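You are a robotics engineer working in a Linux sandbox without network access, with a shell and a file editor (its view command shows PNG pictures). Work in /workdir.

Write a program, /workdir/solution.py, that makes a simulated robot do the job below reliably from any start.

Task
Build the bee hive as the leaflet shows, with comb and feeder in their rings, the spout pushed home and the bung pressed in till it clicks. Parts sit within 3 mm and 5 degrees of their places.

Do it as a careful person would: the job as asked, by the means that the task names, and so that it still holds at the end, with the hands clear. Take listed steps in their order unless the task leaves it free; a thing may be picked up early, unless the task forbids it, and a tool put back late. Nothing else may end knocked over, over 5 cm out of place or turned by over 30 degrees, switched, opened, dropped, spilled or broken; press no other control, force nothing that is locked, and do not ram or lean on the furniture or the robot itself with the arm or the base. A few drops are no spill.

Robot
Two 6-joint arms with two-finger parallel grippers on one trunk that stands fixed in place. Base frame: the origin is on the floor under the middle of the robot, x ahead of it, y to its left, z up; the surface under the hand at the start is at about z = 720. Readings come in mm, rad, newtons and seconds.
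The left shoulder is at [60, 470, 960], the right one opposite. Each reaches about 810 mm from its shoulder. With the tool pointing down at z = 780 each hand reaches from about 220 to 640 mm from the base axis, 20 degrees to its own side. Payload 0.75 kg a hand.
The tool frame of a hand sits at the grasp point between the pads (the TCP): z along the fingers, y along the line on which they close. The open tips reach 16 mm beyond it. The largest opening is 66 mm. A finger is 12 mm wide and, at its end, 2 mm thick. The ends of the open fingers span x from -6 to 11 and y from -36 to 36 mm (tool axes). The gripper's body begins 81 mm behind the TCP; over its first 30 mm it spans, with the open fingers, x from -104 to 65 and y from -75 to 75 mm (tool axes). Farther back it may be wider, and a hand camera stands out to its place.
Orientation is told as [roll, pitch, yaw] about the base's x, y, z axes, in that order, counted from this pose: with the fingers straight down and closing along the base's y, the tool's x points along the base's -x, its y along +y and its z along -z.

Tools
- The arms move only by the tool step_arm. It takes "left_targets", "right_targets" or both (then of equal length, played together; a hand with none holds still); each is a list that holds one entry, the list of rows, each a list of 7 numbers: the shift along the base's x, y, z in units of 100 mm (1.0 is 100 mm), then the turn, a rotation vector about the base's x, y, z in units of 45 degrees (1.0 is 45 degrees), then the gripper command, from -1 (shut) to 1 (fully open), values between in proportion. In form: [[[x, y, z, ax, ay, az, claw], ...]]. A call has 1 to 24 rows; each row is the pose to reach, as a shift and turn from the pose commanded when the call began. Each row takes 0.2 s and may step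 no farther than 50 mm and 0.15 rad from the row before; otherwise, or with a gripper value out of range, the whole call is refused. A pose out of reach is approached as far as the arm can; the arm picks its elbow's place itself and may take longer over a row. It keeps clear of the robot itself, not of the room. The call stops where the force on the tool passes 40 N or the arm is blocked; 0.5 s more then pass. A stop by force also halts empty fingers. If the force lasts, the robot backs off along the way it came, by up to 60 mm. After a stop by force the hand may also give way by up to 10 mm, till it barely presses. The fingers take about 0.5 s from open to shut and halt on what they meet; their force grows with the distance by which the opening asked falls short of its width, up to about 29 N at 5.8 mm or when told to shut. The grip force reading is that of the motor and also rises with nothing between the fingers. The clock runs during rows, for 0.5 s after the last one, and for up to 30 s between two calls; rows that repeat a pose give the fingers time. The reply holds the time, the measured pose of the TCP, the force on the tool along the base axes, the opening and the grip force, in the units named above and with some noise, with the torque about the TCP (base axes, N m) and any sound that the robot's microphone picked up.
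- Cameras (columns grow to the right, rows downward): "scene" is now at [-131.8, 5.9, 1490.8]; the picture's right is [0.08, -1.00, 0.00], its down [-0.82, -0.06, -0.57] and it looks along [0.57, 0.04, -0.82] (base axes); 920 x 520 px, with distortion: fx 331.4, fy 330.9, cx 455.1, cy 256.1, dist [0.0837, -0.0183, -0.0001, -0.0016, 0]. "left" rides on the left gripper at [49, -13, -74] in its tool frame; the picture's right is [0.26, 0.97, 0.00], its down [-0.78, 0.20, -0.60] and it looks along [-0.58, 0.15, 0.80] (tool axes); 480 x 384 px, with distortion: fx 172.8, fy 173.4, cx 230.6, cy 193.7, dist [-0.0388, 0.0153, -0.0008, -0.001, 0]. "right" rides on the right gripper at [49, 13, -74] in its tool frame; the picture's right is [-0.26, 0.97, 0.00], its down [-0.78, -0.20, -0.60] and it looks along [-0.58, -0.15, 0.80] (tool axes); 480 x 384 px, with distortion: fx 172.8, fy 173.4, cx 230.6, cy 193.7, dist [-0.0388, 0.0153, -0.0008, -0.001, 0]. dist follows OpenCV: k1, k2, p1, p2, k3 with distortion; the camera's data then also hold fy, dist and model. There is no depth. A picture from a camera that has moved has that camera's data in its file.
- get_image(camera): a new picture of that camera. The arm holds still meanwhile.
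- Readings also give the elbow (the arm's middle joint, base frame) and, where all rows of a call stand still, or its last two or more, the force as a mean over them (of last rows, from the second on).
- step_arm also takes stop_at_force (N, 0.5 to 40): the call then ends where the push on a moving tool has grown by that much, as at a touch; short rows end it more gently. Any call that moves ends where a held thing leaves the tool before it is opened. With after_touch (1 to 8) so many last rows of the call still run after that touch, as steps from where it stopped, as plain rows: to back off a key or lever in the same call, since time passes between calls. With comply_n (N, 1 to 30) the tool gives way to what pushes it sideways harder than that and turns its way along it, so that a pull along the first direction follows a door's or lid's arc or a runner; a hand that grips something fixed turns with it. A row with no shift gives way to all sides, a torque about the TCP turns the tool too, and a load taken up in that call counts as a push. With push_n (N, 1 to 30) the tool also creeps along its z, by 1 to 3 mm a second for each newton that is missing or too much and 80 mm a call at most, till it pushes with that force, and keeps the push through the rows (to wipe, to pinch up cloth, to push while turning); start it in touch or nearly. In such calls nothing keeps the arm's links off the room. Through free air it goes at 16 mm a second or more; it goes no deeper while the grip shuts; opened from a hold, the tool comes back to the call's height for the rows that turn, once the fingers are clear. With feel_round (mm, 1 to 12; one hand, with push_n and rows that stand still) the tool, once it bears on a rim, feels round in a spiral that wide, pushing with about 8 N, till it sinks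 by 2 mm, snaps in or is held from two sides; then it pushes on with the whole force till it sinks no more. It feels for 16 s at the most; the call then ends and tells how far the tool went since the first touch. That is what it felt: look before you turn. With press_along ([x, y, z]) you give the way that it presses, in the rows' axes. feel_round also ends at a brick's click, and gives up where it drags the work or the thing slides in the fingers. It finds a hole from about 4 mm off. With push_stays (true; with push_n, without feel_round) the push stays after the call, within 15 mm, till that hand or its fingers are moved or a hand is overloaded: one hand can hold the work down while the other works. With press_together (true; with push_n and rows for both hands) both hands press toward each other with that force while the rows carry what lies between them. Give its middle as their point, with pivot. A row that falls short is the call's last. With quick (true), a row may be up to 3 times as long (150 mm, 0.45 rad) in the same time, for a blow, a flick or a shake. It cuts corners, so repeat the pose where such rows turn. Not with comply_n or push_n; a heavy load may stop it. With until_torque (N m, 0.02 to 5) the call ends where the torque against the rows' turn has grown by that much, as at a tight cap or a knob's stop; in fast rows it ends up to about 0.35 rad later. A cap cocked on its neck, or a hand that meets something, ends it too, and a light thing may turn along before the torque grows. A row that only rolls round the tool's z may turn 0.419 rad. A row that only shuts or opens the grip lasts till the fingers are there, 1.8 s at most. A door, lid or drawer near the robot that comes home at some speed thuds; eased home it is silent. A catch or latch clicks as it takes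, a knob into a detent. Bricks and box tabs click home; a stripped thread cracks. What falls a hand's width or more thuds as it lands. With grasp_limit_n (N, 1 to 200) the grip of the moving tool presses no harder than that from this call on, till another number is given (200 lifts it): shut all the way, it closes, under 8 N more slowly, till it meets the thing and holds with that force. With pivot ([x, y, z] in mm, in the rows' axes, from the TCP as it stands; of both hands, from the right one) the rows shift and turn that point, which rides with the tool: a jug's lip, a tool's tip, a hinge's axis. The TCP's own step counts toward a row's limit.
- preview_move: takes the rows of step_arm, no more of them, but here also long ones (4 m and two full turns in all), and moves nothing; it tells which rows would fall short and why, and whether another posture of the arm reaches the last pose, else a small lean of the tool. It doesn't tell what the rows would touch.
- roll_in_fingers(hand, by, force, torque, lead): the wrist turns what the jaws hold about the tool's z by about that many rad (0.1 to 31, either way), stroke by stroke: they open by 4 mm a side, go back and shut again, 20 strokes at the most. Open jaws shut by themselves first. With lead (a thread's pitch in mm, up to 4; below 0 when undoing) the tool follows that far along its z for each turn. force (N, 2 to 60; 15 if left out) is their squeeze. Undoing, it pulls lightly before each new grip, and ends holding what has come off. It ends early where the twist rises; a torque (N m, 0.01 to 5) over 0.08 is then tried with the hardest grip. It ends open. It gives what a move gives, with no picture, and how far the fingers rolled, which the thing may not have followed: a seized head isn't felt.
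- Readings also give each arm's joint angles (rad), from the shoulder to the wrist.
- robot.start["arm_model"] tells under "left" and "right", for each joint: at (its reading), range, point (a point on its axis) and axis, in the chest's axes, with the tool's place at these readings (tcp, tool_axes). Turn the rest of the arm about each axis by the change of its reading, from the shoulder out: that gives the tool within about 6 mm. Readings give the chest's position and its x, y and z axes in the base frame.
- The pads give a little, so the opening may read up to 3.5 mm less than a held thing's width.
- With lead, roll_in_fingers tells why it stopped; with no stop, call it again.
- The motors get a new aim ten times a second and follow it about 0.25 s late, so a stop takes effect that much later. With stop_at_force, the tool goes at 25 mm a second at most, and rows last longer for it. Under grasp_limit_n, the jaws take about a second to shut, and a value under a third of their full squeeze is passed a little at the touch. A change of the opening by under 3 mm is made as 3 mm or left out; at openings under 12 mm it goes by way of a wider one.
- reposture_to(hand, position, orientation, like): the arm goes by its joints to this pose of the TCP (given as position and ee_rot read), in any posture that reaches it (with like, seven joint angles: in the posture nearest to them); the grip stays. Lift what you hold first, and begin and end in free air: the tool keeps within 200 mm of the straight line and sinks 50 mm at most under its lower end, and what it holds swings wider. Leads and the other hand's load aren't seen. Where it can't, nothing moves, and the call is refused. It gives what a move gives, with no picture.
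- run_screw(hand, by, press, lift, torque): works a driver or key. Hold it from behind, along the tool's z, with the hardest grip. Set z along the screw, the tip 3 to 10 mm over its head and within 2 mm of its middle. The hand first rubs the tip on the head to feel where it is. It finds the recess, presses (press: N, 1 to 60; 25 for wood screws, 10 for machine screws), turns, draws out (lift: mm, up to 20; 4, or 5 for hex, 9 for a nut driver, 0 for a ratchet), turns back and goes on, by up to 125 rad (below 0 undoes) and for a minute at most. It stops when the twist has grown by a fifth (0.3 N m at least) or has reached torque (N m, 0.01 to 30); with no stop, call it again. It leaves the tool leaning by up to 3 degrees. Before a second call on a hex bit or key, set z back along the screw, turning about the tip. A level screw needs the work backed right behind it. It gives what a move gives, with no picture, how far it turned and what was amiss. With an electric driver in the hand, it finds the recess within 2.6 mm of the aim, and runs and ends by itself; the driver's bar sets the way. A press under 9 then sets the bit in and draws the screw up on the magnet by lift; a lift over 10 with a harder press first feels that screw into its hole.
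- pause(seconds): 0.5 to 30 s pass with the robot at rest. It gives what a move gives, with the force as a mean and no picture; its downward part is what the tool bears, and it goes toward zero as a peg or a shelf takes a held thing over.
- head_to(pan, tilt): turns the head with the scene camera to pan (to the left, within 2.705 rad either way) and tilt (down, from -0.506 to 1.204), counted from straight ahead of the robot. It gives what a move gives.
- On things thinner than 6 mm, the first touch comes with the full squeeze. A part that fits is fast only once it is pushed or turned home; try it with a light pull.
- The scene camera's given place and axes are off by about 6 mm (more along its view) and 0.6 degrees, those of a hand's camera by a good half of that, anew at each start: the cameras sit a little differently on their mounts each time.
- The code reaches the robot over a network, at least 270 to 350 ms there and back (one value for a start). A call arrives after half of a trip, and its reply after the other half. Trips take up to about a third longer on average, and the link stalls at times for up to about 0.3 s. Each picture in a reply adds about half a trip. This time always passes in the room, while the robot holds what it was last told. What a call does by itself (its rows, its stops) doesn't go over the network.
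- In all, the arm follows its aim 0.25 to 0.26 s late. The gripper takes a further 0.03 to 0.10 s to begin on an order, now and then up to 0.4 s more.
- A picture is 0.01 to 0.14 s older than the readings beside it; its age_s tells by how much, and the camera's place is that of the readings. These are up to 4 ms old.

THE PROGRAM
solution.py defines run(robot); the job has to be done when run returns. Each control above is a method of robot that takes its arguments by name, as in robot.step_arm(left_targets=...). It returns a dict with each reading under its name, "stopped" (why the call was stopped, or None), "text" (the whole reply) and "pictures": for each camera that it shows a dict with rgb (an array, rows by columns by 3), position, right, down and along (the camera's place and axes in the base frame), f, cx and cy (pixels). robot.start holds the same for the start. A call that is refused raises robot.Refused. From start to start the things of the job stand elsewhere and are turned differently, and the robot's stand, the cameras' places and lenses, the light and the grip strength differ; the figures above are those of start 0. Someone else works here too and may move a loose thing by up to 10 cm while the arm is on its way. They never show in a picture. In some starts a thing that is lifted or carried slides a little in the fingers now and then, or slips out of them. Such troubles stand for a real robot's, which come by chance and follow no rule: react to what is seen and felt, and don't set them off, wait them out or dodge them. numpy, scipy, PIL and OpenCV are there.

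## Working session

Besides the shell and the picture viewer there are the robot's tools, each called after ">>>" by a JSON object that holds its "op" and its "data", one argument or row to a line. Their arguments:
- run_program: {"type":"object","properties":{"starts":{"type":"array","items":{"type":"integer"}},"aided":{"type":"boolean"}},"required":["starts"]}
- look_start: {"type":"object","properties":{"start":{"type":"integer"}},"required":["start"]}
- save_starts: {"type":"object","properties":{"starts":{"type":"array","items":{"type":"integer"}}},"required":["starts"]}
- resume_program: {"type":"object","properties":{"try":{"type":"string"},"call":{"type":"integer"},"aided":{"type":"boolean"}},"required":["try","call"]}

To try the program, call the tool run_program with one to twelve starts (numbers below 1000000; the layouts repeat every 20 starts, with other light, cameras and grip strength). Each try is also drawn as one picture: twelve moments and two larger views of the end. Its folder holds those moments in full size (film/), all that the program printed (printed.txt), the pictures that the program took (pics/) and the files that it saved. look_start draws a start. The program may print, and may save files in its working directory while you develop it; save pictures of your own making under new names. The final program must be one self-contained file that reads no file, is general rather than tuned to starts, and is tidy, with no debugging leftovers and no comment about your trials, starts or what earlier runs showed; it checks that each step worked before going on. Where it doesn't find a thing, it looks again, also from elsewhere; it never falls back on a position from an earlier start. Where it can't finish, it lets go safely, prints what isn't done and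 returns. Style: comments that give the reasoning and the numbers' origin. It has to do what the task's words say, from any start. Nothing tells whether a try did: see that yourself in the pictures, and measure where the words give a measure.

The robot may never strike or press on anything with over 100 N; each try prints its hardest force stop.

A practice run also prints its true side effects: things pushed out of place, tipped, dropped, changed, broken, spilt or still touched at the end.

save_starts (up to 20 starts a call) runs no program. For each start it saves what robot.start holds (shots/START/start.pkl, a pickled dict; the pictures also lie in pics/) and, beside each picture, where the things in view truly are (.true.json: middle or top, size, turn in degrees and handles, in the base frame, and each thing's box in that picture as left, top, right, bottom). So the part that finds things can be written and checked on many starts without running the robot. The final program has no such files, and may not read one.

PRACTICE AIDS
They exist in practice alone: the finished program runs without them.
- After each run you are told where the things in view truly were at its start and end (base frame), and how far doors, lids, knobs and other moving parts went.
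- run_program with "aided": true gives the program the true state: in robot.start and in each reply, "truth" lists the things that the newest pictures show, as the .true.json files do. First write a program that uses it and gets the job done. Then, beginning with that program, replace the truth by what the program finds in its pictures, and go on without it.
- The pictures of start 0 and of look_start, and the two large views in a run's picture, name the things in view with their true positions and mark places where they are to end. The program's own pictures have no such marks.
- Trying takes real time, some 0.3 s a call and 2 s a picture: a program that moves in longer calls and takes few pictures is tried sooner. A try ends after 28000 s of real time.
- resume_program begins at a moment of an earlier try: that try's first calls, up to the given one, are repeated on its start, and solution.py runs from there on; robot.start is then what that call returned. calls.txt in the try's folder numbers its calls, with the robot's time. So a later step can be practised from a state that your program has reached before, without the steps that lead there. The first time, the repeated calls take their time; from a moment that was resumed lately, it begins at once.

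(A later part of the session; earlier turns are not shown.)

```bash
cd /workdir/dev; python3 k33.py 29; for s in 100 103 106 107 109 111; do echo == $s; awk '/INJECT comb/{f=1} f' ../runs/029_start$s/notes.txt | grep -vE "track|search|settle|to_go|miss" | head -24 | cut -c1-170; done
```

```text
029_start100 45 clear_site tcp [[460.3, 241.1, 800.3]] -> []
029_start100 131 ('comb',) tcp [[502.0, 166.1, 843.9]] -> [(143, [([568, 264, 750], 108)])]
029_start101 73 ('comb',) tcp [[568.9, 261.7, 1059.3]] -> [(85, [([573, 276, 744], 0)])]
029_start101 158 ('spout',) tcp [[344.4, 83.6, 778.6]] -> [(170, [([335, 92, 739], 90)])]
029_start101 232 ('green frame',) tcp [[432.8, 41.4, 895.0]] -> [(244, [([500, 78, 756], 0)])]
029_start101 279 ('first yellow frame',) tcp [[493.9, -192.7, 945.0]] -> [(291, [([546, -194, 753], 0), ([384, -314, 753], 0)])]
029_start101 370 ('feeder',) tcp [[602.0, -128.6, 803.5]] -> [(382, [([553, -109, 736], 87)])]
029_start101 479 ('bung',) tcp [[360.2, -201.0, 1062.6]] -> [(491, [([376, -217, 742], 90)])]
029_start102 61 ('comb',) tcp [[567.3, 220.8, 835.1]] -> [(73, [([578, 289, 744], 0)])]
029_start102 150 ('spout',) tcp [[360.9, 106.8, 774.1]] -> [(162, [([342, 62, 731], 90)])]
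029_start102 293 ('second yellow frame',) tcp [[456.9, -467.0, 934.9]] -> [(305, [([422, -37, 876], 0), ([390, -499, 752], 5)])]
029_start102 338 ('feeder',) tcp [[554.8, -86.4, 982.2]] -> [(350, [([598, -125, 734], 0)])]
029_start102 388 ('lid',) tcp [[529.1, -358.1, 1006.1]] -> [(400, [([567, -384, 744], 0)])]
029_start102 434 ('bung',) tcp [[393.5, -241.5, 1055.5]] -> [(446, [([423, -196, 742], 180)])]
029_start102 452 ('bung',) tcp [[423.1, -201.3, 948.3]] -> [(464, [([311, -143, 734], 180)])]
029_start103 60 lay_floor tcp [[429.9, -21.3, 764.0]] -> [(72, [([377, -16, 738], 0)])]
029_start103 108 ('comb',) tcp [[548.6, 192.2, 840.5]] -> [(120, [([564, 284, 744], 180)])]
029_start104 90 ('comb',) tcp [[537.8, 140.9, 838.8]] -> [(102, [([486, 251, 750], 108)])]
029_start104 206 ('spout',) tcp [[309.2, 36.6, 775.6]] -> [(218, [([320, 35, 731], 90)])]
029_start104 282 ('green frame',) tcp [[463.9, 56.9, 898.7]] -> [(294, [([456, 63, 765], 6)])]
029_start104 362 ('second yellow frame',) tcp [[460.6, -172.0, 943.1]] -> [(374, [([481, -149, 750], 3), ([370, -69, 876], 0)])]
029_start104 410 ('feeder',) tcp [[390.1, -249.5, 995.7]] -> [(422, [([376, -295, 742], 0)])]
029_start104 486 ('bung',) tcp [[406.2, -217.3, 1066.9]] -> [(498, [([382, -248, 742], 90)])]
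029_start105 80 ('comb',) tcp [[564.4, 256.9, 841.0]] -> [(92, [([485, 522, 742], 108)])]
029_start105 260 ('spout',) tcp [[354.9, 165.0, 777.4]] -> [(272, [([352, 184, 739], 91)])]
029_start105 354 ('green frame',) tcp [[535.6, 169.8, 864.1]] -> [(366, [([521, 240, 756], 0)])]
029_start105 398 ('first yellow frame',) tcp [[514.9, -177.5, 946.3]] -> [(410, [([529, -134, 753], 0), ([375, -378, 753], 5)])]
029_start105 474 ('feeder',) tcp [[352.7, -81.1, 1048.1]] -> [(486, [([349, -79, 742], 0)])]
029_start105 562 ('bung',) tcp [[345.1, -171.0, 951.8]] -> [(574, [([344, -177, 742], 0)])]
029_start106 87 ('comb',) tcp [[554.1, 145.0, 835.5]] -> [(99, [([566, 184, 748], 9)])]
029_start107 46 lay_floor tcp [[431.1, -32.2, 765.4]] -> [(58, [([385, -24, 738], 0)])]
029_start107 93 ('comb',) tcp [[540.5, 110.9, 838.7]] -> [(105, [([572, 144, 747], 8)])]
029_start108 92 ('comb',) tcp [[558.3, 193.6, 828.9]] -> [(104, [([578, 265, 744], 0)])]
029_start108 144 ('blue frame',) tcp [[482.3, 245.5, 859.7]] -> [(156, [([409, 297, 763], 0)])]
029_start108 209 ('spout',) tcp [[346.8, -11.8, 776.8]] -> [(221, [([335, 11, 731], 90)])]
029_start108 287 ('green frame',) tcp [[506.0, 155.3, 947.3]] -> [(299, [([553, 146, 756], 0)])]
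029_start108 424 ('feeder',) tcp [[671.4, -164.3, 917.1]] -> [(436, [([680, -166, 734], 0)])]
029_start108 553 ('bung',) tcp [[349.5, -235.0, 1000.5]] -> [(565, [([336, -214, 733], 63)])]
029_start109 88 ('comb',) tcp [[542.1, 134.5, 836.6]] -> [(100, [([603, 182, 750], 109)])]
029_start110 43 clear_site tcp [[434.4, -231.0, 799.7]] -> []
029_start110 115 ('comb',) tcp [[583.4, 325.7, 969.6]] -> [(127, [([574, 327, 744], 0)])]
029_start110 205 ('spout',) tcp [[356.5, 115.3, 777.3]] -> [(217, [([362, 137, 739], 90)])]
029_start110 279 ('green frame',) tcp [[425.1, 49.5, 899.6]] -> [(291, [([499, 31, 788], 58)])]
029_start111 91 clear_site tcp [[384.1, -205.1, 781.5]] -> []
029_start111 138 ('comb',) tcp [[539.3, 121.5, 838.7]] -> [(150, [([586, 161, 747], 8)])]
== 100
[131] INJECT comb 10
[131] SETBACK the left arm injected drop
[133] grip left (14.0,) 14.10 0.10
[137] === step 3 ('comb',) t=352 cpu=58
[155] plan comb left 1.02 G [10.  0. 18.] z [-0.94  0.    0.34] goal [558. 259. 756.]
[157] plan green frame left 0.10 G [-54.  -2.  35.] z [-0.   -0.17 -0.98] goal [570. 252. 728.]
[157] plan comb left 1.02 G [10.  0. 18.] z [-0.94  0.    0.34] goal [557. 259. 756.]
[161] plan feeder left 2.12 G [10.  0. 19.] z [-0.94  0.    0.34] goal [469. 160. 735.]
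[161] SETBACK no way to bring the comb to its place
[163] === step 3 ('comb',) t=550 cpu=193
[165] plan comb left 1.02 G [10.  0. 18.] z [-0.94  0.    0.34] goal [557. 259. 756.]
[167] plan green frame left 0.07 G [-54.  -2.  35.] z [-0.   -0.17 -0.98] goal [570. 252. 728.]
[167] plan comb left 1.02 G [10.  0. 18.] z [-0.94  0.    0.34] goal [558. 259. 756.]
[170] plan feeder left 2.21 G [10.  0. 19.] z [-0.94  0.    0.34] goal [470. 161. 735.]
[170] SETBACK no way to bring the comb to its place
[172] === step 3 ('comb',) t=580 cpu=198
[174] plan comb left 1.02 G [10.  0. 18.] z [-0.94  0.    0.34] goal [558. 259. 756.]
[176] plan green frame left 0.11 G [-54.  -2.  35.] z [-0.   -0.17 -0.98] goal [570. 252. 728.]
[176] plan comb left 1.02 G [10.  0. 18.] z [-0.94  0.    0.34] goal [558. 259. 756.]
[178] plan feeder left 2.24 G [10.  0. 19.] z [-0.94  0.    0.34] goal [470. 160. 735.]
[178] SETBACK no way to bring the comb to its place
[180] === step 3 ('comb',) t=605 cpu=204
[182] plan comb left 1.02 G [10.  0. 18.] z [-0.94  0.    0.34] goal [558. 259. 756.]
[184] plan green frame left 0.11 G [-4. 54. 34.] z [ 0.17 -0.   -0.98] goal [570. 252. 728.]
== 103
[108] INJECT comb 7
[108] SETBACK the left arm injected drop
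[110] grip left (14.0,) 14.10 0.10
[114] === step 3 ('comb',) t=287 cpu=55
[127] plan comb left 1.74 G [ 5. -8.  7.] z [-0.35  0.61  0.71] goal [569. 286. 760.]
[129] plan green frame left 0.08 G [-3. 54. 35.] z [-0.  0. -1.] goal [565. 187. 728.]
[129] plan comb left 1.74 G [ 5. -8.  7.] z [-0.35  0.61  0.71] goal [568. 286. 760.]
[131] plan blue frame left 0.00 G [54.  3. 50.] z [ 0.  0. -1.] goal [443. 358. 728.]
[131] SETBACK no way to bring the comb to its place
[133] === step 3 ('comb',) t=423 cpu=144
[135] plan comb left 1.74 G [ 5. -8.  7.] z [-0.35  0.61  0.71] goal [568. 286. 760.]
[138] plan green frame left 0.08 G [-3. 54. 35.] z [-0.  0. -1.] goal [565. 187. 728.]
[138] plan comb left 1.74 G [ 5. -8.  7.] z [-0.35  0.61  0.71] goal [568. 286. 760.]
[141] plan blue frame left 0.00 G [54.  3. 50.] z [ 0.  0. -1.] goal [443. 358. 728.]
[141] SETBACK no way to bring the comb to its place
[143] === step 3 ('comb',) t=457 cpu=151
[145] plan comb left 1.74 G [ 5. -8.  7.] z [-0.35  0.61  0.71] goal [568. 286. 760.]
[147] plan green frame left 0.08 G [-3. 54. 35.] z [-0.  0. -1.] goal [565. 187. 728.]
[147] plan comb left 1.74 G [ 5. -8.  7.] z [-0.35  0.61  0.71] goal [568. 286. 760.]
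[149] plan blue frame left 0.00 G [54.  3. 50.] z [ 0.  0. -1.] goal [443. 358. 728.]
[149] SETBACK no way to bring the comb to its place
[151] === step 3 ('comb',) t=482 cpu=156
[153] plan comb left 1.74 G [ 5. -8.  7.] z [-0.35  0.61  0.71] goal [568. 286. 760.]
[156] plan green frame left 0.08 G [-3. 54. 35.] z [-0.  0. -1.] goal [565. 187. 728.]
== 106
[87] INJECT comb 8
[87] SETBACK the left arm injected drop
[89] grip left (14.0,) 13.90 0.10
[93] === step 3 ('comb',) t=250 cpu=56
[103] plan comb left 1.53 G [ 5.  0. 10.] z [-0.77  0.    0.64] goal [556. 175. 757.]
[107] plan green frame left 0.27 G [-54.  -0.  35.] z [-0.   -0.34 -0.94] goal [573. 173. 728.]
[107] plan comb left 1.52 G [ 5.  0. 10.] z [-0.77  0.    0.64] goal [556. 175. 757.]
[109] plan blue frame left 0.02 G [  3. -54.  50.] z [ 0.  0. -1.] goal [357. 380. 728.]
[109] plan blue frame left 0.01 G [  3. -54.  50.] z [ 0.  0. -1.] goal [416. 359. 728.]
[114] grip left (0, 200) 17.50 33.10
[120] grip left (31.0,) 30.70 0.00
[121] SETBACK no way to bring the comb to its place
[123] === step 3 ('comb',) t=398 cpu=138
[125] plan comb left 0.06 G [ 1. -1. 26.] z [ 0.16 -0.06 -0.98] goal [565. 183. 728.]
[127] plan green frame left 0.26 G [-54.  -0.  35.] z [-0.   -0.34 -0.94] goal [572. 173. 728.]
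[127] plan comb left 0.06 G [ 1. -1. 26.] z [ 0.16 -0.06 -0.98] goal [567. 180. 728.]
[130] plan blue frame left 0.10 G [-54.   4.  49.] z [-0.   -0.17 -0.98] goal [416. 357. 728.]
[130] plan blue frame left 0.05 G [-54.   3.  50.] z [ 0.  0. -1.] goal [416. 358. 728.]
[137] grip left (0, 200) 17.50 33.60
[139] SETBACK the blue frame slips from the fingers
[146] grip left (20.7,) 20.40 0.00
[149] === step 3 ('comb',) t=479 cpu=168
[156] plan comb left 0.06 G [ 1. -1. 26.] z [ 0.16 -0.06 -0.98] goal [568. 186. 728.]
[158] plan green frame left 0.28 G [-54.  -0.  35.] z [-0.   -0.34 -0.94] goal [572. 173. 728.]
== 107
[93] INJECT comb 9
[93] SETBACK the left arm injected drop
[95] grip left (14.0,) 13.90 0.00
[99] === step 3 ('comb',) t=278 cpu=58
[104] plan comb left 0.17 G [ 0. -0. 26.] z [ 0.32 -0.12 -0.94] goal [575. 145. 728.]
[106] plan green frame left 0.06 G [54. -2. 35.] z [-0.   -0.17 -0.98] goal [577. 153. 728.]
[106] plan comb left 0.17 G [ 0. -0. 26.] z [ 0.32 -0.12 -0.94] goal [575. 145. 728.]
[108] plan blue frame left 0.01 G [  3. -54.  50.] z [ 0.  0. -1.] goal [397. 275. 728.]
[108] plan blue frame left 0.01 G [  3. -54.  50.] z [ 0.  0. -1.] goal [424. 343. 728.]
[108] plan blue frame left 0.01 G [  3. -54.  50.] z [ 0.  0. -1.] goal [484. 358. 728.]
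[113] grip left (0, 200) 17.50 33.30
[119] grip left (31.0,) 31.50 0.10
[120] SETBACK no way to bring the comb to its place
[122] === step 3 ('comb',) t=375 cpu=107
[124] plan comb left 0.17 G [ 0. -0. 26.] z [ 0.32 -0.12 -0.94] goal [574. 145. 728.]
[126] plan green frame left 0.06 G [54. -2. 35.] z [-0.   -0.17 -0.98] goal [577. 154. 728.]
[126] plan comb left 0.17 G [ 0. -0. 26.] z [ 0.32 -0.12 -0.94] goal [574. 145. 728.]
[128] plan blue frame left 0.10 G [-54.   4.  49.] z [-0.   -0.17 -0.98] goal [425. 344. 728.]
[128] plan blue frame left 0.06 G [-54.   3.  50.] z [ 0.  0. -1.] goal [424. 344. 728.]
[128] plan blue frame left 0.06 G [-54.   3.  50.] z [ 0.  0. -1.] goal [484. 359. 728.]
[134] grip left (0, 200) 17.50 32.80
[140] grip left (31.0,) 31.50 0.10
[141] SETBACK no way to bring the comb to its place
[143] === step 3 ('comb',) t=427 cpu=118
== 109
[88] INJECT comb 10
[88] SETBACK the left arm injected drop
[90] grip left (14.0,) 14.10 0.10
[94] === step 3 ('comb',) t=251 cpu=47
[98] plan comb left 0.45 G [ 9.  0. 16.] z [-0.98  0.   -0.17] goal [614. 172. 756.]
[100] plan green frame left 0.04 G [54. -2. 35.] z [-0.   -0.17 -0.98] goal [592. 181. 728.]
[100] plan comb left 0.44 G [ 9.  0. 16.] z [-0.98  0.   -0.17] goal [613. 172. 756.]
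[102] plan blue frame left 0.03 G [-54.   3.  50.] z [ 0.  0. -1.] goal [423. 331. 728.]
[102] plan blue frame left 0.02 G [-54.   3.  50.] z [ 0.  0. -1.] goal [436. 377. 728.]
[102] plan blue frame left 0.02 G [-54.   3.  50.] z [ 0.  0. -1.] goal [511. 377. 728.]
[108] grip left (0, 200) 17.80 26.80
[114] grip left (31.3,) 31.40 0.00
[115] SETBACK no way to bring the comb to its place
[117] === step 3 ('comb',) t=339 cpu=88
[119] plan comb left 0.44 G [ 9.  0. 16.] z [-0.98  0.   -0.17] goal [613. 172. 756.]
[121] plan green frame left 0.07 G [54. -2. 35.] z [-0.   -0.17 -0.98] goal [592. 182. 728.]
[121] plan comb left 0.44 G [ 9.  0. 16.] z [-0.98  0.   -0.17] goal [613. 172. 756.]
[123] plan blue frame left 0.10 G [-54.   6.  48.] z [-0.   -0.34 -0.94] goal [512. 377. 728.]
[123] plan blue frame left 0.06 G [  3. -54.  50.] z [ 0.  0. -1.] goal [436. 377. 728.]
[123] plan blue frame left 0.06 G [  3. -54.  50.] z [ 0.  0. -1.] goal [511. 377. 728.]
[128] grip left (0, 200) 17.80 27.00
[134] grip left (31.3,) 31.40 0.10
[135] SETBACK no way to bring the comb to its place
[137] === step 3 ('comb',) t=384 cpu=97
== 111
[138] INJECT comb 9
[138] SETBACK the left arm injected drop
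[140] grip left (14.0,) 13.90 0.00
[144] === step 3 ('comb',) t=424 cpu=115
[150] plan comb left 0.18 G [ 0. -0. 26.] z [ 0.26 -0.22 -0.94] goal [583. 166. 728.]
[152] plan green frame left 0.06 G [-3. 54. 35.] z [-0.  0. -1.] goal [581. 177. 728.]
[152] plan comb left 0.18 G [ 0. -0. 26.] z [ 0.26 -0.22 -0.94] goal [584. 166. 728.]
[154] plan blue frame left 0.01 G [-54.   3.  50.] z [ 0.  0. -1.] goal [529. 430. 727.]
[154] plan blue frame left 0.01 G [54.  3. 50.] z [ 0.  0. -1.] goal [427. 369. 728.]
[154] plan blue frame left 0.01 G [54.  3. 50.] z [ 0.  0. -1.] goal [502. 369. 728.]
[159] grip left (0, 200) 17.70 28.10
[165] grip left (31.2,) 31.60 0.10
[166] SETBACK no way to bring the comb to its place
[168] === step 3 ('comb',) t=539 cpu=181
[170] plan comb left 0.17 G [ 0. -0. 26.] z [ 0.26 -0.22 -0.94] goal [583. 167. 728.]
[172] plan green frame left 0.06 G [-3. 54. 35.] z [-0.  0. -1.] goal [580. 177. 728.]
[172] plan comb left 0.17 G [ 0. -0. 26.] z [ 0.26 -0.22 -0.94] goal [583. 167. 728.]
[191] plan blue frame left 0.10 G [-54.   6.  48.] z [-0.   -0.34 -0.94] goal [430. 366. 728.]
[191] plan blue frame left 0.08 G [ -3. -54.  50.] z [-0.  0. -1.] goal [427. 368. 728.]
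[191] plan blue frame left 0.07 G [ -3. -54.  50.] z [-0.  0. -1.] goal [502. 368. 728.]
[197] grip left (0, 200) 17.70 27.60
[203] grip left (31.2,) 31.60 0.00
[204] SETBACK no way to bring the comb to its place
[206] === step 3 ('comb',) t=642 cpu=197
```

```bash
cd /workdir/dev; ./n.sh 029_start102 440 484 all | grep -v "search\|FAIL" | cut -c1-190 | head -70; python3 t3.py 029_start102 440 484 bung -a | cut -c1-190 | grep -v get_image | head -40
```

```text
[440] === step 11 ('bung',) t=1113 cpu=228
[442]   track right bung ok met 0.54 sc 0.58 sh 1.00 chi 0 r [0.  0.1 0.1] [ 0.3 -0.8  2.5]
[442]   track right bung ok met 0.54 sc 0.58 sh 1.00 chi 0 r [-0.7  0.3  0.1] [ 0.3 -0.7 -1.5]
[444]   track right bung ok met 0.36 sc 0.25 sh 1.00 chi 0 r [-0.   0.3 -1.6] [-1.7 -0.1 -2. ]
[444]   track right bung ok met 0.37 sc 0.24 sh 1.00 chi 1 r [ 0.1  0.7 -1.9] [-2.1 -0.3 -1.2]
[444]   miss bung [  -1.3  160.  -178.5] 179.10
[444] plan bung right 2.06 G [-7. -6. 10.] z [0.54 0.45 0.71] goal [ 434. -194.  756.]
[444] plan bung right 2.06 G [-7. -6. 10.] z [0.54 0.45 0.71] goal [ 434. -194.  756.]
[444] plan bung right 2.20 G [-4. -3.  5.] z [0.54 0.45 0.71] goal [ 374. -210.  742.]
[444] plan bung right 2.48 G [-4. -3.  5.] z [0.54 0.45 0.71] goal [ 407. -220.  742.]
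[444] plan bung right 2.25 G [-4. -3.  5.] z [0.54 0.45 0.71] goal [ 476. -279.  742.]
[444] plan bung right 2.18 G [-4. -3.  5.] z [0.54 0.45 0.71] goal [ 386. -261.  742.]
[444] plan bung right 2.18 G [-4. -3.  5.] z [0.54 0.45 0.71] goal [ 431. -306.  742.]
[446]   track right bung ok met 0.59 sc 0.57 sh 1.00 chi 2 r [-0.3  0.2 -1.7] [-0.2  0.4 -0. ]
[448]   settle right True [-0.7  0.7 -0.9]
[449]   settle right True [-0.5  0.6  0.7]
[450] grip right (0, 200) 26.30 32.60
[452] SOUND heard: thud
[452] STOPPED stopped in row 8 (right hand): the held thing left the tool; the commanded pose is now the measured one
[452] SETBACK the right arm stopped in row 8 (right hand): the held thing left the tool; the commanded pose is now the measured one
[453]   to_go bung [  0.8 158.7  26.9]
[454] grip right (14.0,) 14.00 0.00
[457] === step 11 ('bung',) t=1190 cpu=303
[459]   track right bung ok met 0.63 sc 0.45 sh 0.56 chi 0 r [-2.1 -1.4 -1.6] [-1.6  0.6  2.1]
[459]   track right bung ok met 0.63 sc 0.45 sh 0.55 chi 0 r [-2.3 -1.6 -1.9] [-1.7  0.7  0. ]
[462]   track right bung ok met 0.49 sc 0.58 sh 1.00 chi 0 r [ 0.7 -0.3 -0.7] [-0.  -0.9 -0. ]
[462]   track right bung ok met 0.48 sc 0.59 sh 1.00 chi 0 r [ 0.6 -0.1 -0.6] [-0.  -0.9 -2.3]
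[462]   track right bung ok met 0.42 sc 0.56 sh 1.00 chi 11 r [ 2.  -2.1 -9.7] [-1.2 -0.3 -0. ]
[462]   track right bung ok met 0.51 sc 0.56 sh 1.00 chi 11 r [ 2.6  1.  -9.9] [-0.8 -0.6 -0. ]
[462]   miss bung [ 110.2  108.  -186.8] 179.85
[462] plan bung right 2.49 G [-5. -8. 10.] z [0.35 0.61 0.71] goal [ 323. -142.  748.]
[462] plan bung right 2.49 G [-5. -8. 10.] z [0.35 0.61 0.71] goal [ 323. -142.  748.]
[462] plan bung right 2.32 G [-3. -5.  5.] z [0.35 0.61 0.71] goal [ 374. -210.  742.]
[462] plan bung right 2.59 G [-3. -5.  5.] z [0.35 0.61 0.71] goal [ 407. -220.  742.]
[462] plan bung right 2.36 G [-3. -5.  5.] z [0.35 0.61 0.71] goal [ 476. -279.  742.]
[462] plan bung right 2.29 G [-3. -5.  5.] z [0.35 0.61 0.71] goal [ 386. -261.  742.]
[462] plan bung right 2.30 G [-3. -5.  5.] z [0.35 0.61 0.71] goal [ 431. -306.  742.]
[465]   track right bung ok met 0.62 sc 0.59 sh 1.00 chi 1 r [-1.5 -0.2 -0.1] [-0.7  0.5 -2.3]
[467]   settle right True [ 1.4  0.2 -0.8]
[469]   settle right True [-0.5  0.8 -1. ]
[470] grip right (0, 200) 26.30 32.70
[473] SETBACK the right arm is held back
[474]   miss bung [-138.3  182.9   33.3] 95.16
[475] SETBACK the right arm is held back
[476]   miss bung [-138.1  183.2   33.9] 95.03
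[477] SETBACK the right arm is held back
[478]   miss bung [-135.6  185.5   26.3] 93.86
[479] SETBACK the right arm is held back
[480]   miss bung [-134.4  186.1   19.4] 92.88
[481] SETBACK the right arm is held back
[482]   miss bung [-132.4  186.4   12. ] 91.83
[483] SETBACK the right arm is held back
[484] SETBACK the right arm is held back
441 step_arm ['right_targets'] [([423, -196, 742], -7, 180)] L [276.7, 477.3, 1075.3] R [388.2, -242.9, 816.2] 1117.9 
443 step_arm ['right_targets'] [([423, -196, 742], -7, 180)] L [276.0, 477.6, 1075.0] R [446.2, -217.1, 802.7] 1133.0 
445 step_arm ['right_targets'] [([423, -196, 742], -7, 180)] L [275.4, 478.1, 1075.2] R [454.5, -229.3, 785.2] 1167.2 
447 step_arm ['right_targets'] [([423, -196, 742], -7, 180)] L [275.4, 478.1, 1075.3] R [435.7, -212.5, 763.6] 1169.8 
448 step_arm ['right_targets'] [([423, -196, 742], -7, 180)] L [275.4, 478.1, 1075.3] R [434.8, -213.4, 762.8] 1171.3 
449 step_arm ['right_targets'] [([423, -196, 742], -7, 180)] L [275.4, 478.1, 1075.3] R [421.5, -202.6, 747.8] 1173.1 
450 step_arm ['right_targets', 'grasp_limit_n'] [([423, -195, 742], -8, 179)] L [275.4, 478.1, 1075.3] R [420.9, -202.0, 747.3] 1174.8 
451 step_arm ['right_targets'] [([424, -195, 768], -7, 179)] L [275.4, 478.1, 1075.3] R [421.4, -201.8, 772.7] 1176.7 
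452 step_arm ['right_targets'] [([314, -140, 736], 115, 177)] L [275.4, 478.1, 1075.3] R [423.1, -201.3, 948.3] 1179.3 thud
453 pause ['seconds'] [([311, -143, 734], 125, 180)] L [275.4, 478.1, 1075.3] R [423.1, -201.2, 948.9] 1180.6 
454 step_arm ['right_targets', 'grasp_limit_n'] [([311, -143, 734], 125, 180)] L [275.4, 478.1, 1075.3] R [423.1, -201.2, 948.8] 1182.3 
455 step_arm ['right_targets'] [([311, -143, 734], 125, 180)] L [275.4, 478.1, 1075.3] R [422.5, -200.9, 987.3] 1184.3 
456 step_arm ['right_targets'] [([311, -143, 734], 125, 180)] L [275.3, 478.2, 1075.4] R [269.8, -480.1, 1078.6] 1189.6 
458 step_arm ['right_targets'] [([311, -143, 734], 125, 180)] L [275.3, 478.2, 1075.4] R [464.8, -219.6, 785.1] 1194.7 
460 step_arm ['right_targets'] [([311, -143, 734], 125, 180)] L [275.3, 478.2, 1075.4] R [313.8, -168.4, 798.7] 1212.0 
461 step_arm ['right_targets'] [([311, -143, 734], 125, 180)] L [275.3, 478.2, 1075.4] R [313.6, -168.4, 797.2] 1213.1 
463 step_arm ['right_targets'] [([311, -143, 734], 125, 180)] L [275.2, 478.2, 1075.5] R [322.3, -187.7, 917.6] 1249.2 
464 step_arm ['right_targets'] [([311, -143, 734], 125, 180)] L [275.2, 478.2, 1075.5] R [326.0, -184.6, 777.8] 1251.5 
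466 step_arm ['right_targets'] [([311, -143, 734], 125, 180)] L [275.2, 478.2, 1075.5] R [311.1, -162.3, 755.8] 1254.1 
467 step_arm ['right_targets'] [([311, -143, 734], 125, 180)] L [275.2, 478.2, 1075.5] R [314.0, -163.5, 756.5] 1255.5 
468 step_arm ['right_targets'] [([311, -143, 734], 125, 180)] L [275.2, 478.2, 1075.5] R [301.6, -148.4, 741.1] 1257.4 
469 step_arm ['right_targets'] [([311, -143, 734], 125, 180)] L [275.2, 478.2, 1075.5] R [303.3, -148.0, 739.7] 1258.8 
470 step_arm ['right_targets', 'grasp_limit_n'] [([313, -141, 734], 125, 180)] L [275.2, 478.2, 1075.5] R [304.3, -146.7, 739.6] 1260.5 
471 step_arm ['right_targets'] [([315, -140, 758], 125, 180)] L [275.2, 478.2, 1075.5] R [306.1, -146.3, 762.6] 1262.3 
472 step_arm ['right_targets'] [([331, -216, 946], 118, 122)] L [275.2, 478.2, 1075.5] R [339.8, -221.8, 951.2] 1268.2 
473 step_arm ['right_targets'] [([361, -269, 967], 120, 91)] L [275.2, 478.2, 1075.5] R [373.3, -267.2, 977.2] 1271.4 
474 pause ['seconds'] [([361, -269, 967], 120, 91)] L [275.2, 478.2, 1075.5] R [373.3, -267.1, 977.2] 1272.7 
475 step_arm ['right_targets'] [([361, -269, 967], 122, 91)] L [275.2, 478.2, 1075.5] R [373.1, -267.3, 977.7] 1273.7 
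476 pause ['seconds'] [([361, -269, 967], 121, 91)] L [275.2, 478.2, 1075.5] R [373.2, -267.2, 977.8] 1275.1 
477 step_arm ['right_targets'] [([360, -269, 960], 130, 90)] L [275.2, 478.2, 1075.5] R [372.2, -267.3, 970.1] 1277.1 
478 pause ['seconds'] [([360, -269, 960], 129, 90)] L [275.2, 478.2, 1075.5] R [372.3, -267.2, 970.5] 1278.5 
479 step_arm ['right_targets'] [([360, -269, 953], 137, 89)] L [275.2, 478.3, 1075.5] R [372.9, -267.0, 963.3] 1280.7 
480 pause ['seconds'] [([360, -269, 954], 136, 89)] L [275.2, 478.2, 1075.5] R [372.9, -266.9, 963.8] 1282.0 
481 step_arm ['right_targets'] [([360, -268, 946], 145, 88)] L [275.2, 478.2, 1075.5] R [373.2, -266.2, 955.8] 1284.3 
482 pause ['seconds'] [([360, -268, 947], 144, 88)] L [275.2, 478.2, 1075.5] R [373.4, -266.0, 956.6] 1285.6 
483 step_arm ['right_targets'] [([360, -268, 939], 151, 87)] L [275.2, 478.2, 1075.5] R [373.1, -265.8, 948.6] 1287.9 
484 step_arm ['right_targets'] [([270, -472, 1024], 8, 133)] L [275.2, 478.2, 1075.5] R [272.1, -478.5, 1032.4] 1291.8 
```

```bash
cd /workdir/dev; ./n.sh 029_start110 279 381 all | grep -v "FAIL\|settle\|to_go\|miss" | cut -c1-190 | head -70; python3 t3.py 029_start110 279 381 green | cut -c1-190 | head -20
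```

```text
[279] INJECT green frame 10
[279] SETBACK the left arm injected drop
[281] grip left (14.0,) 13.90 0.10
[285] === step 6 ('green frame',) t=759 cpu=141
[287]   search left green frame [(0.12, [467.0, -11.0, 811.0], 1), (0.1, [419.0, -8.0, 811.0], 1)]
[290]   search right green frame [(0.13, [433.0, -31.0, 811.0], 1), (0.12, [367.0, -13.0, 811.0], 1)]
[294]   search left green frame [(0.05, [539.0, 353.0, 724.0], 1), (0.05, [345.0, 233.0, 724.0], 1)]
[296]   search left green frame [(0.2, [404.0, 13.0, 811.0], 1), (0.16, [386.0, 7.0, 811.0], 1)]
[299]   search right green frame [(0.54, [382.0, -435.0, 733.0], 1), (0.53, [382.0, -435.0, 733.0], 1)]
[299]   track right green frame ok met 0.58 sc 0.71 sh 0.62 chi 6 r [-0.4  2.2 -1.4] [0.9 2.  0.3]
[299]   track right green frame ok met 0.58 sc 0.69 sh 0.64 chi 0 r [-0.6  2.1 -1. ] [0.9 2.2 0.3]
[299]   track right green frame ok met 0.57 sc 0.74 sh 0.61 chi 5 r [ 0.1 -2.5 -1.9] [-0.7 -1.4  1.2]
[299]   track right green frame ok met 0.66 sc 0.65 sh 0.43 chi 1 r [-3.6 -2.5 -6.6] [0.6 3.3 0.7]
[299]   track right green frame ok met 0.32 sc 0.42 sh 0.59 chi 3 r [ 1.4  2.9 -3.8] [ 5.8 -1.8 -0.8]
[299]   track right green frame ok met 0.31 sc 0.52 sh 0.64 chi 8 r [  5.1  -0.  -20.9] [21.2 -4.   0.9]
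[299]   track right green frame ok met 0.32 sc 0.42 sh 0.59 chi 8 r [ 1.4 18.2 -6.6] [ 3.3 -1.5  1.5]
[299]   track right green frame ok met 0.53 sc 0.66 sh 0.66 chi 17 r [  3.   -6.4 -45.3] [-0.7 -2.9  1.3]
[301]   track right green frame ok met 0.61 sc 0.64 sh 0.82 chi 7 r [ 2.2 -0.5 -2.2] [-0.5 -2.7 -0.1]
[301] plan green frame right 0.42 G [54.  4. 34.] z [-0.   -0.17 -0.98] goal [ 383. -436.  725.]
[301] plan green frame right 0.42 G [54.  4. 34.] z [-0.   -0.17 -0.98] goal [ 383. -436.  725.]
[301] plan green frame right 0.08 G [-54.   4.  34.] z [-0.   -0.17 -0.98] goal [416. -22. 806.]
[303]   track right green frame ok met 0.59 sc 0.68 sh 0.55 chi 0 r [ 0.7  0.2 -0.3] [-0.   0.1 -0.1]
[307] grip right (0, 200) 17.40 33.30
[310]   track left blue frame ok met 0.36 sc 0.09 sh 0.93 chi 8 r [7.  2.1 0.2] [-0.2 -0.5  0.1]
[310]   track left floor ok met 0.47 sc 0.05 sh 0.37 chi 6 r [-0.5 -0.  -2.6] [-0.9  0.   0.2]
[314]   track left blue frame ok met 0.43 sc 0.09 sh 0.55 chi 7 r [ 1.7  0.9 -0.7] [ 0.4 -0.1  0.4]
[314]   track left green frame ok met 0.49 sc 0.07 sh 0.81 chi 8 r [-3.7  4.6  1.1] [24.5  1.9 -1.5]
[317]   track left blue frame ok met 0.44 sc 0.07 sh 0.44 chi 4 r [ 1.4  0.9 -1.2] [ 0.3 -0.1  0.4]
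[317]   track left green frame ok met 0.39 sc 0.08 sh 0.85 chi 11 r [ 2.  -9.8 -2.9] [ 2.8  0.4 -0.2]
[323]   track left blue frame ok met 0.39 sc 0.12 sh 0.42 chi 6 r [ 2.   2.5 -0.3] [ 1.1 -0.4  0. ]
[325]   track right blue frame ok met 0.73 sc 0.02 sh 0.14 chi 5 r [ 3.9  3.9 -0.4] [ 1.2 -0.2 -0.3]
[325]   track right floor ok met 0.64 sc 0.02 sh 0.11 chi 2 r [  0.7 -19.1 -72.3] [-24.7   0.1  -1.2]
[325]   track right green frame ok met 0.35 sc 0.45 sh 0.68 chi 17 r [ 1.9  5.  -2.7] [-13.2  -0.5   0.9]
[326]   track left blue frame ok met 0.55 sc 0.15 sh 0.47 chi 5 r [0.1 1.3 0.2] [ 0.4 -0.2 -0.3]
[326]   track left green frame ok met 0.43 sc 0.08 sh 0.83 chi 22 r [-0.6  1.9  3.2] [1.9 0.2 0.1]
[328]   track left blue frame ok met 0.57 sc 0.18 sh 0.46 chi 2 r [ 0.3  0.9 -0.5] [ 0.3 -0.1 -0.1]
[328]   track left green frame ok met 0.48 sc 0.08 sh 0.85 chi 22 r [0.4 0.2 0.6] [1.6 0.6 0.1]
[333]   track left blue frame ok met 0.58 sc 0.16 sh 0.41 chi 2 r [ 0.6  0.7 -1. ] [ 0.3 -0.2 -0.1]
[333]   track left green frame ok met 0.50 sc 0.07 sh 0.85 chi 1 r [-0.   1.6 -0. ] [0.8 0.3 0. ]
[335]   track right blue frame ok met 0.74 sc 0.02 sh 0.13 chi 3 r [  1.3  34.1 -88.9] [-12.5   0.8  -0. ]
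[335]   track right floor ok met 0.71 sc 0.01 sh 0.09 chi 1 r [0.7 3.8 9.9] [-0.1  0.6  0. ]
[335]   track right green frame ok met 0.33 sc 0.48 sh 0.68 chi 13 r [ 0.8 -0.9  0.5] [-1.5 -0.5 -0. ]
[336]   track left blue frame ok met 0.61 sc 0.28 sh 0.60 chi 1 r [0.3 0.7 0.1] [ 0.5 -0.1  0.1]
[336]   track left green frame ok met 0.48 sc 0.07 sh 0.84 chi 15 r [2.1 2.9 2.2] [ 0.7 -0.3 -0.2]
[338]   track left blue frame ok met 0.59 sc 0.20 sh 0.44 chi 1 r [ 0.6  0.8 -0.5] [ 0.4 -0.1  0.1]
[338]   track left green frame ok met 0.53 sc 0.08 sh 0.85 chi 6 r [-0.5 -0.7 -1. ] [0.4 0.4 0. ]
[343]   track left blue frame ok met 0.58 sc 0.16 sh 0.42 chi 1 r [ 0.3  0.8 -0.9] [ 0.2 -0.1  0.1]
[343]   track left green frame ok met 0.51 sc 0.08 sh 0.85 chi 0 r [-0.6 -0.3 -0.8] [ 0.3  0.2 -0. ]
[345]   track right blue frame ok met 0.66 sc 0.02 sh 0.13 chi 2 r [ 1.6 13.9  2.3] [-1.9  0.8  0.3]
[345]   track right floor ok met 0.71 sc 0.01 sh 0.10 chi 0 r [ 0.9 -7.1 14.3] [52.2  0.6 -0.3]
[345]   track right green frame ok met 0.32 sc 0.48 sh 0.67 chi 9 r [ 0.6 -0.7  0.3] [-1.3 -0.6  0.1]
[346]   track left blue frame ok met 0.59 sc 0.29 sh 0.57 chi 2 r [ 0.4  0.7 -0. ] [ 0.5 -0.1  0.1]
[346]   track left green frame ok met 0.48 sc 0.08 sh 0.84 chi 13 r [0.9 2.  1.9] [ 0.6 -0.2 -0.5]
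[348]   track left blue frame ok met 0.59 sc 0.10 sh 0.44 chi 1 r [ 0.5  0.7 -0.5] [ 0.3 -0.1  0. ]
[348]   track left green frame ok met 0.50 sc 0.08 sh 0.85 chi 4 r [-0.7 -0.8 -1. ] [0.3 0.3 0.2]
[353]   track left blue frame ok met 0.56 sc 0.19 sh 0.41 chi 1 r [ 0.4  0.6 -0.8] [ 0.2 -0.1  0. ]
[353]   track left green frame ok met 0.51 sc 0.07 sh 0.85 chi 1 r [-0.7 -0.5 -0.8] [0.2 0.4 0.1]
[355]   track right blue frame ok met 0.71 sc 0.02 sh 0.13 chi 2 r [  1.5  28.3 -84.5] [-13.7   0.4   0. ]
[355]   track right floor ok met 0.76 sc 0.01 sh 0.10 chi 2 r [  0.6 -15.    2.8] [56.3  0.2 -0.8]
[355]   track right green frame ok met 0.34 sc 0.48 sh 0.67 chi 7 r [ 0.5 -0.3  0.5] [-1.  -0.6  0.3]
[356]   track left blue frame ok met 0.59 sc 0.29 sh 0.56 chi 1 r [0.1 0.7 0.1] [ 0.3 -0.   0.2]
[356]   track left green frame ok met 0.48 sc 0.08 sh 0.83 chi 11 r [0.9 1.9 1.8] [ 0.5 -0.2 -0.4]
[358]   track left blue frame ok met 0.59 sc 0.20 sh 0.44 chi 1 r [ 0.5  0.7 -0.7] [ 0.2 -0.   0.1]
[358]   track left green frame ok met 0.49 sc 0.08 sh 0.85 chi 4 r [-0.6 -0.7 -1. ] [0.3 0.3 0.1]
[363]   track left blue frame ok met 0.58 sc 0.18 sh 0.42 chi 1 r [ 0.3  0.7 -1. ] [ 0.1 -0.1  0.1]
[363]   track left green frame ok met 0.50 sc 0.07 sh 0.85 chi 1 r [-0.6 -0.6 -1. ] [0.2 0.3 0. ]
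[365]   track right blue frame ok met 0.78 sc 0.02 sh 0.14 chi 2 r [ 1.3  0.9 -0. ] [-0.   0.7 -0.4]
[365]   track right floor ok met 0.66 sc 0.01 sh 0.11 chi 1 r [ 1.2 12.5 20. ] [-15.5  -0.1  -0.7]
[365]   track right green frame ok met 0.33 sc 0.48 sh 0.68 chi 8 r [ 0.4 -0.8 -0.2] [-1.4 -0.4  0.2]
[366]   track left blue frame ok met 0.59 sc 0.31 sh 0.55 chi 1 r [0.2 0.7 0.1] [ 0.3 -0.1  0.3]
279 step_arm ['left_targets'] [([503, 31, 788], -145, 61)] L [425.1, 49.5, 899.6] R [457.8, -133.7, 904.2] 746.1 
286 step_arm ['left_targets'] [([501, 27, 788], -145, 58)] L [445.7, 31.7, 845.0] R [276.9, -474.7, 1074.8] 765.4 
288 step_arm ['left_targets'] [([499, 31, 788], -146, 58)] L [280.0, 464.0, 1075.2] R [276.0, -474.6, 1074.6] 779.6 
311 step_arm ['right_targets'] [([495, 45, 787], -149, 56)] L [463.1, 73.1, 910.3] R [401.2, -111.9, 865.5] 861.3 
312 step_arm ['right_targets'] [([409, 112, 791], -176, 43)] L [463.2, 73.0, 910.2] R [366.9, -51.7, 868.4] 863.2 
316 step_arm ['right_targets'] [([410, 114, 790], -174, 42)] L [463.6, 72.6, 909.9] R [371.2, -47.6, 850.5] 877.1 
318 step_arm ['right_targets'] [([409, 119, 767], -174, 11)] L [463.8, 72.6, 909.5] R [360.3, -38.6, 845.0] 881.8 
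```

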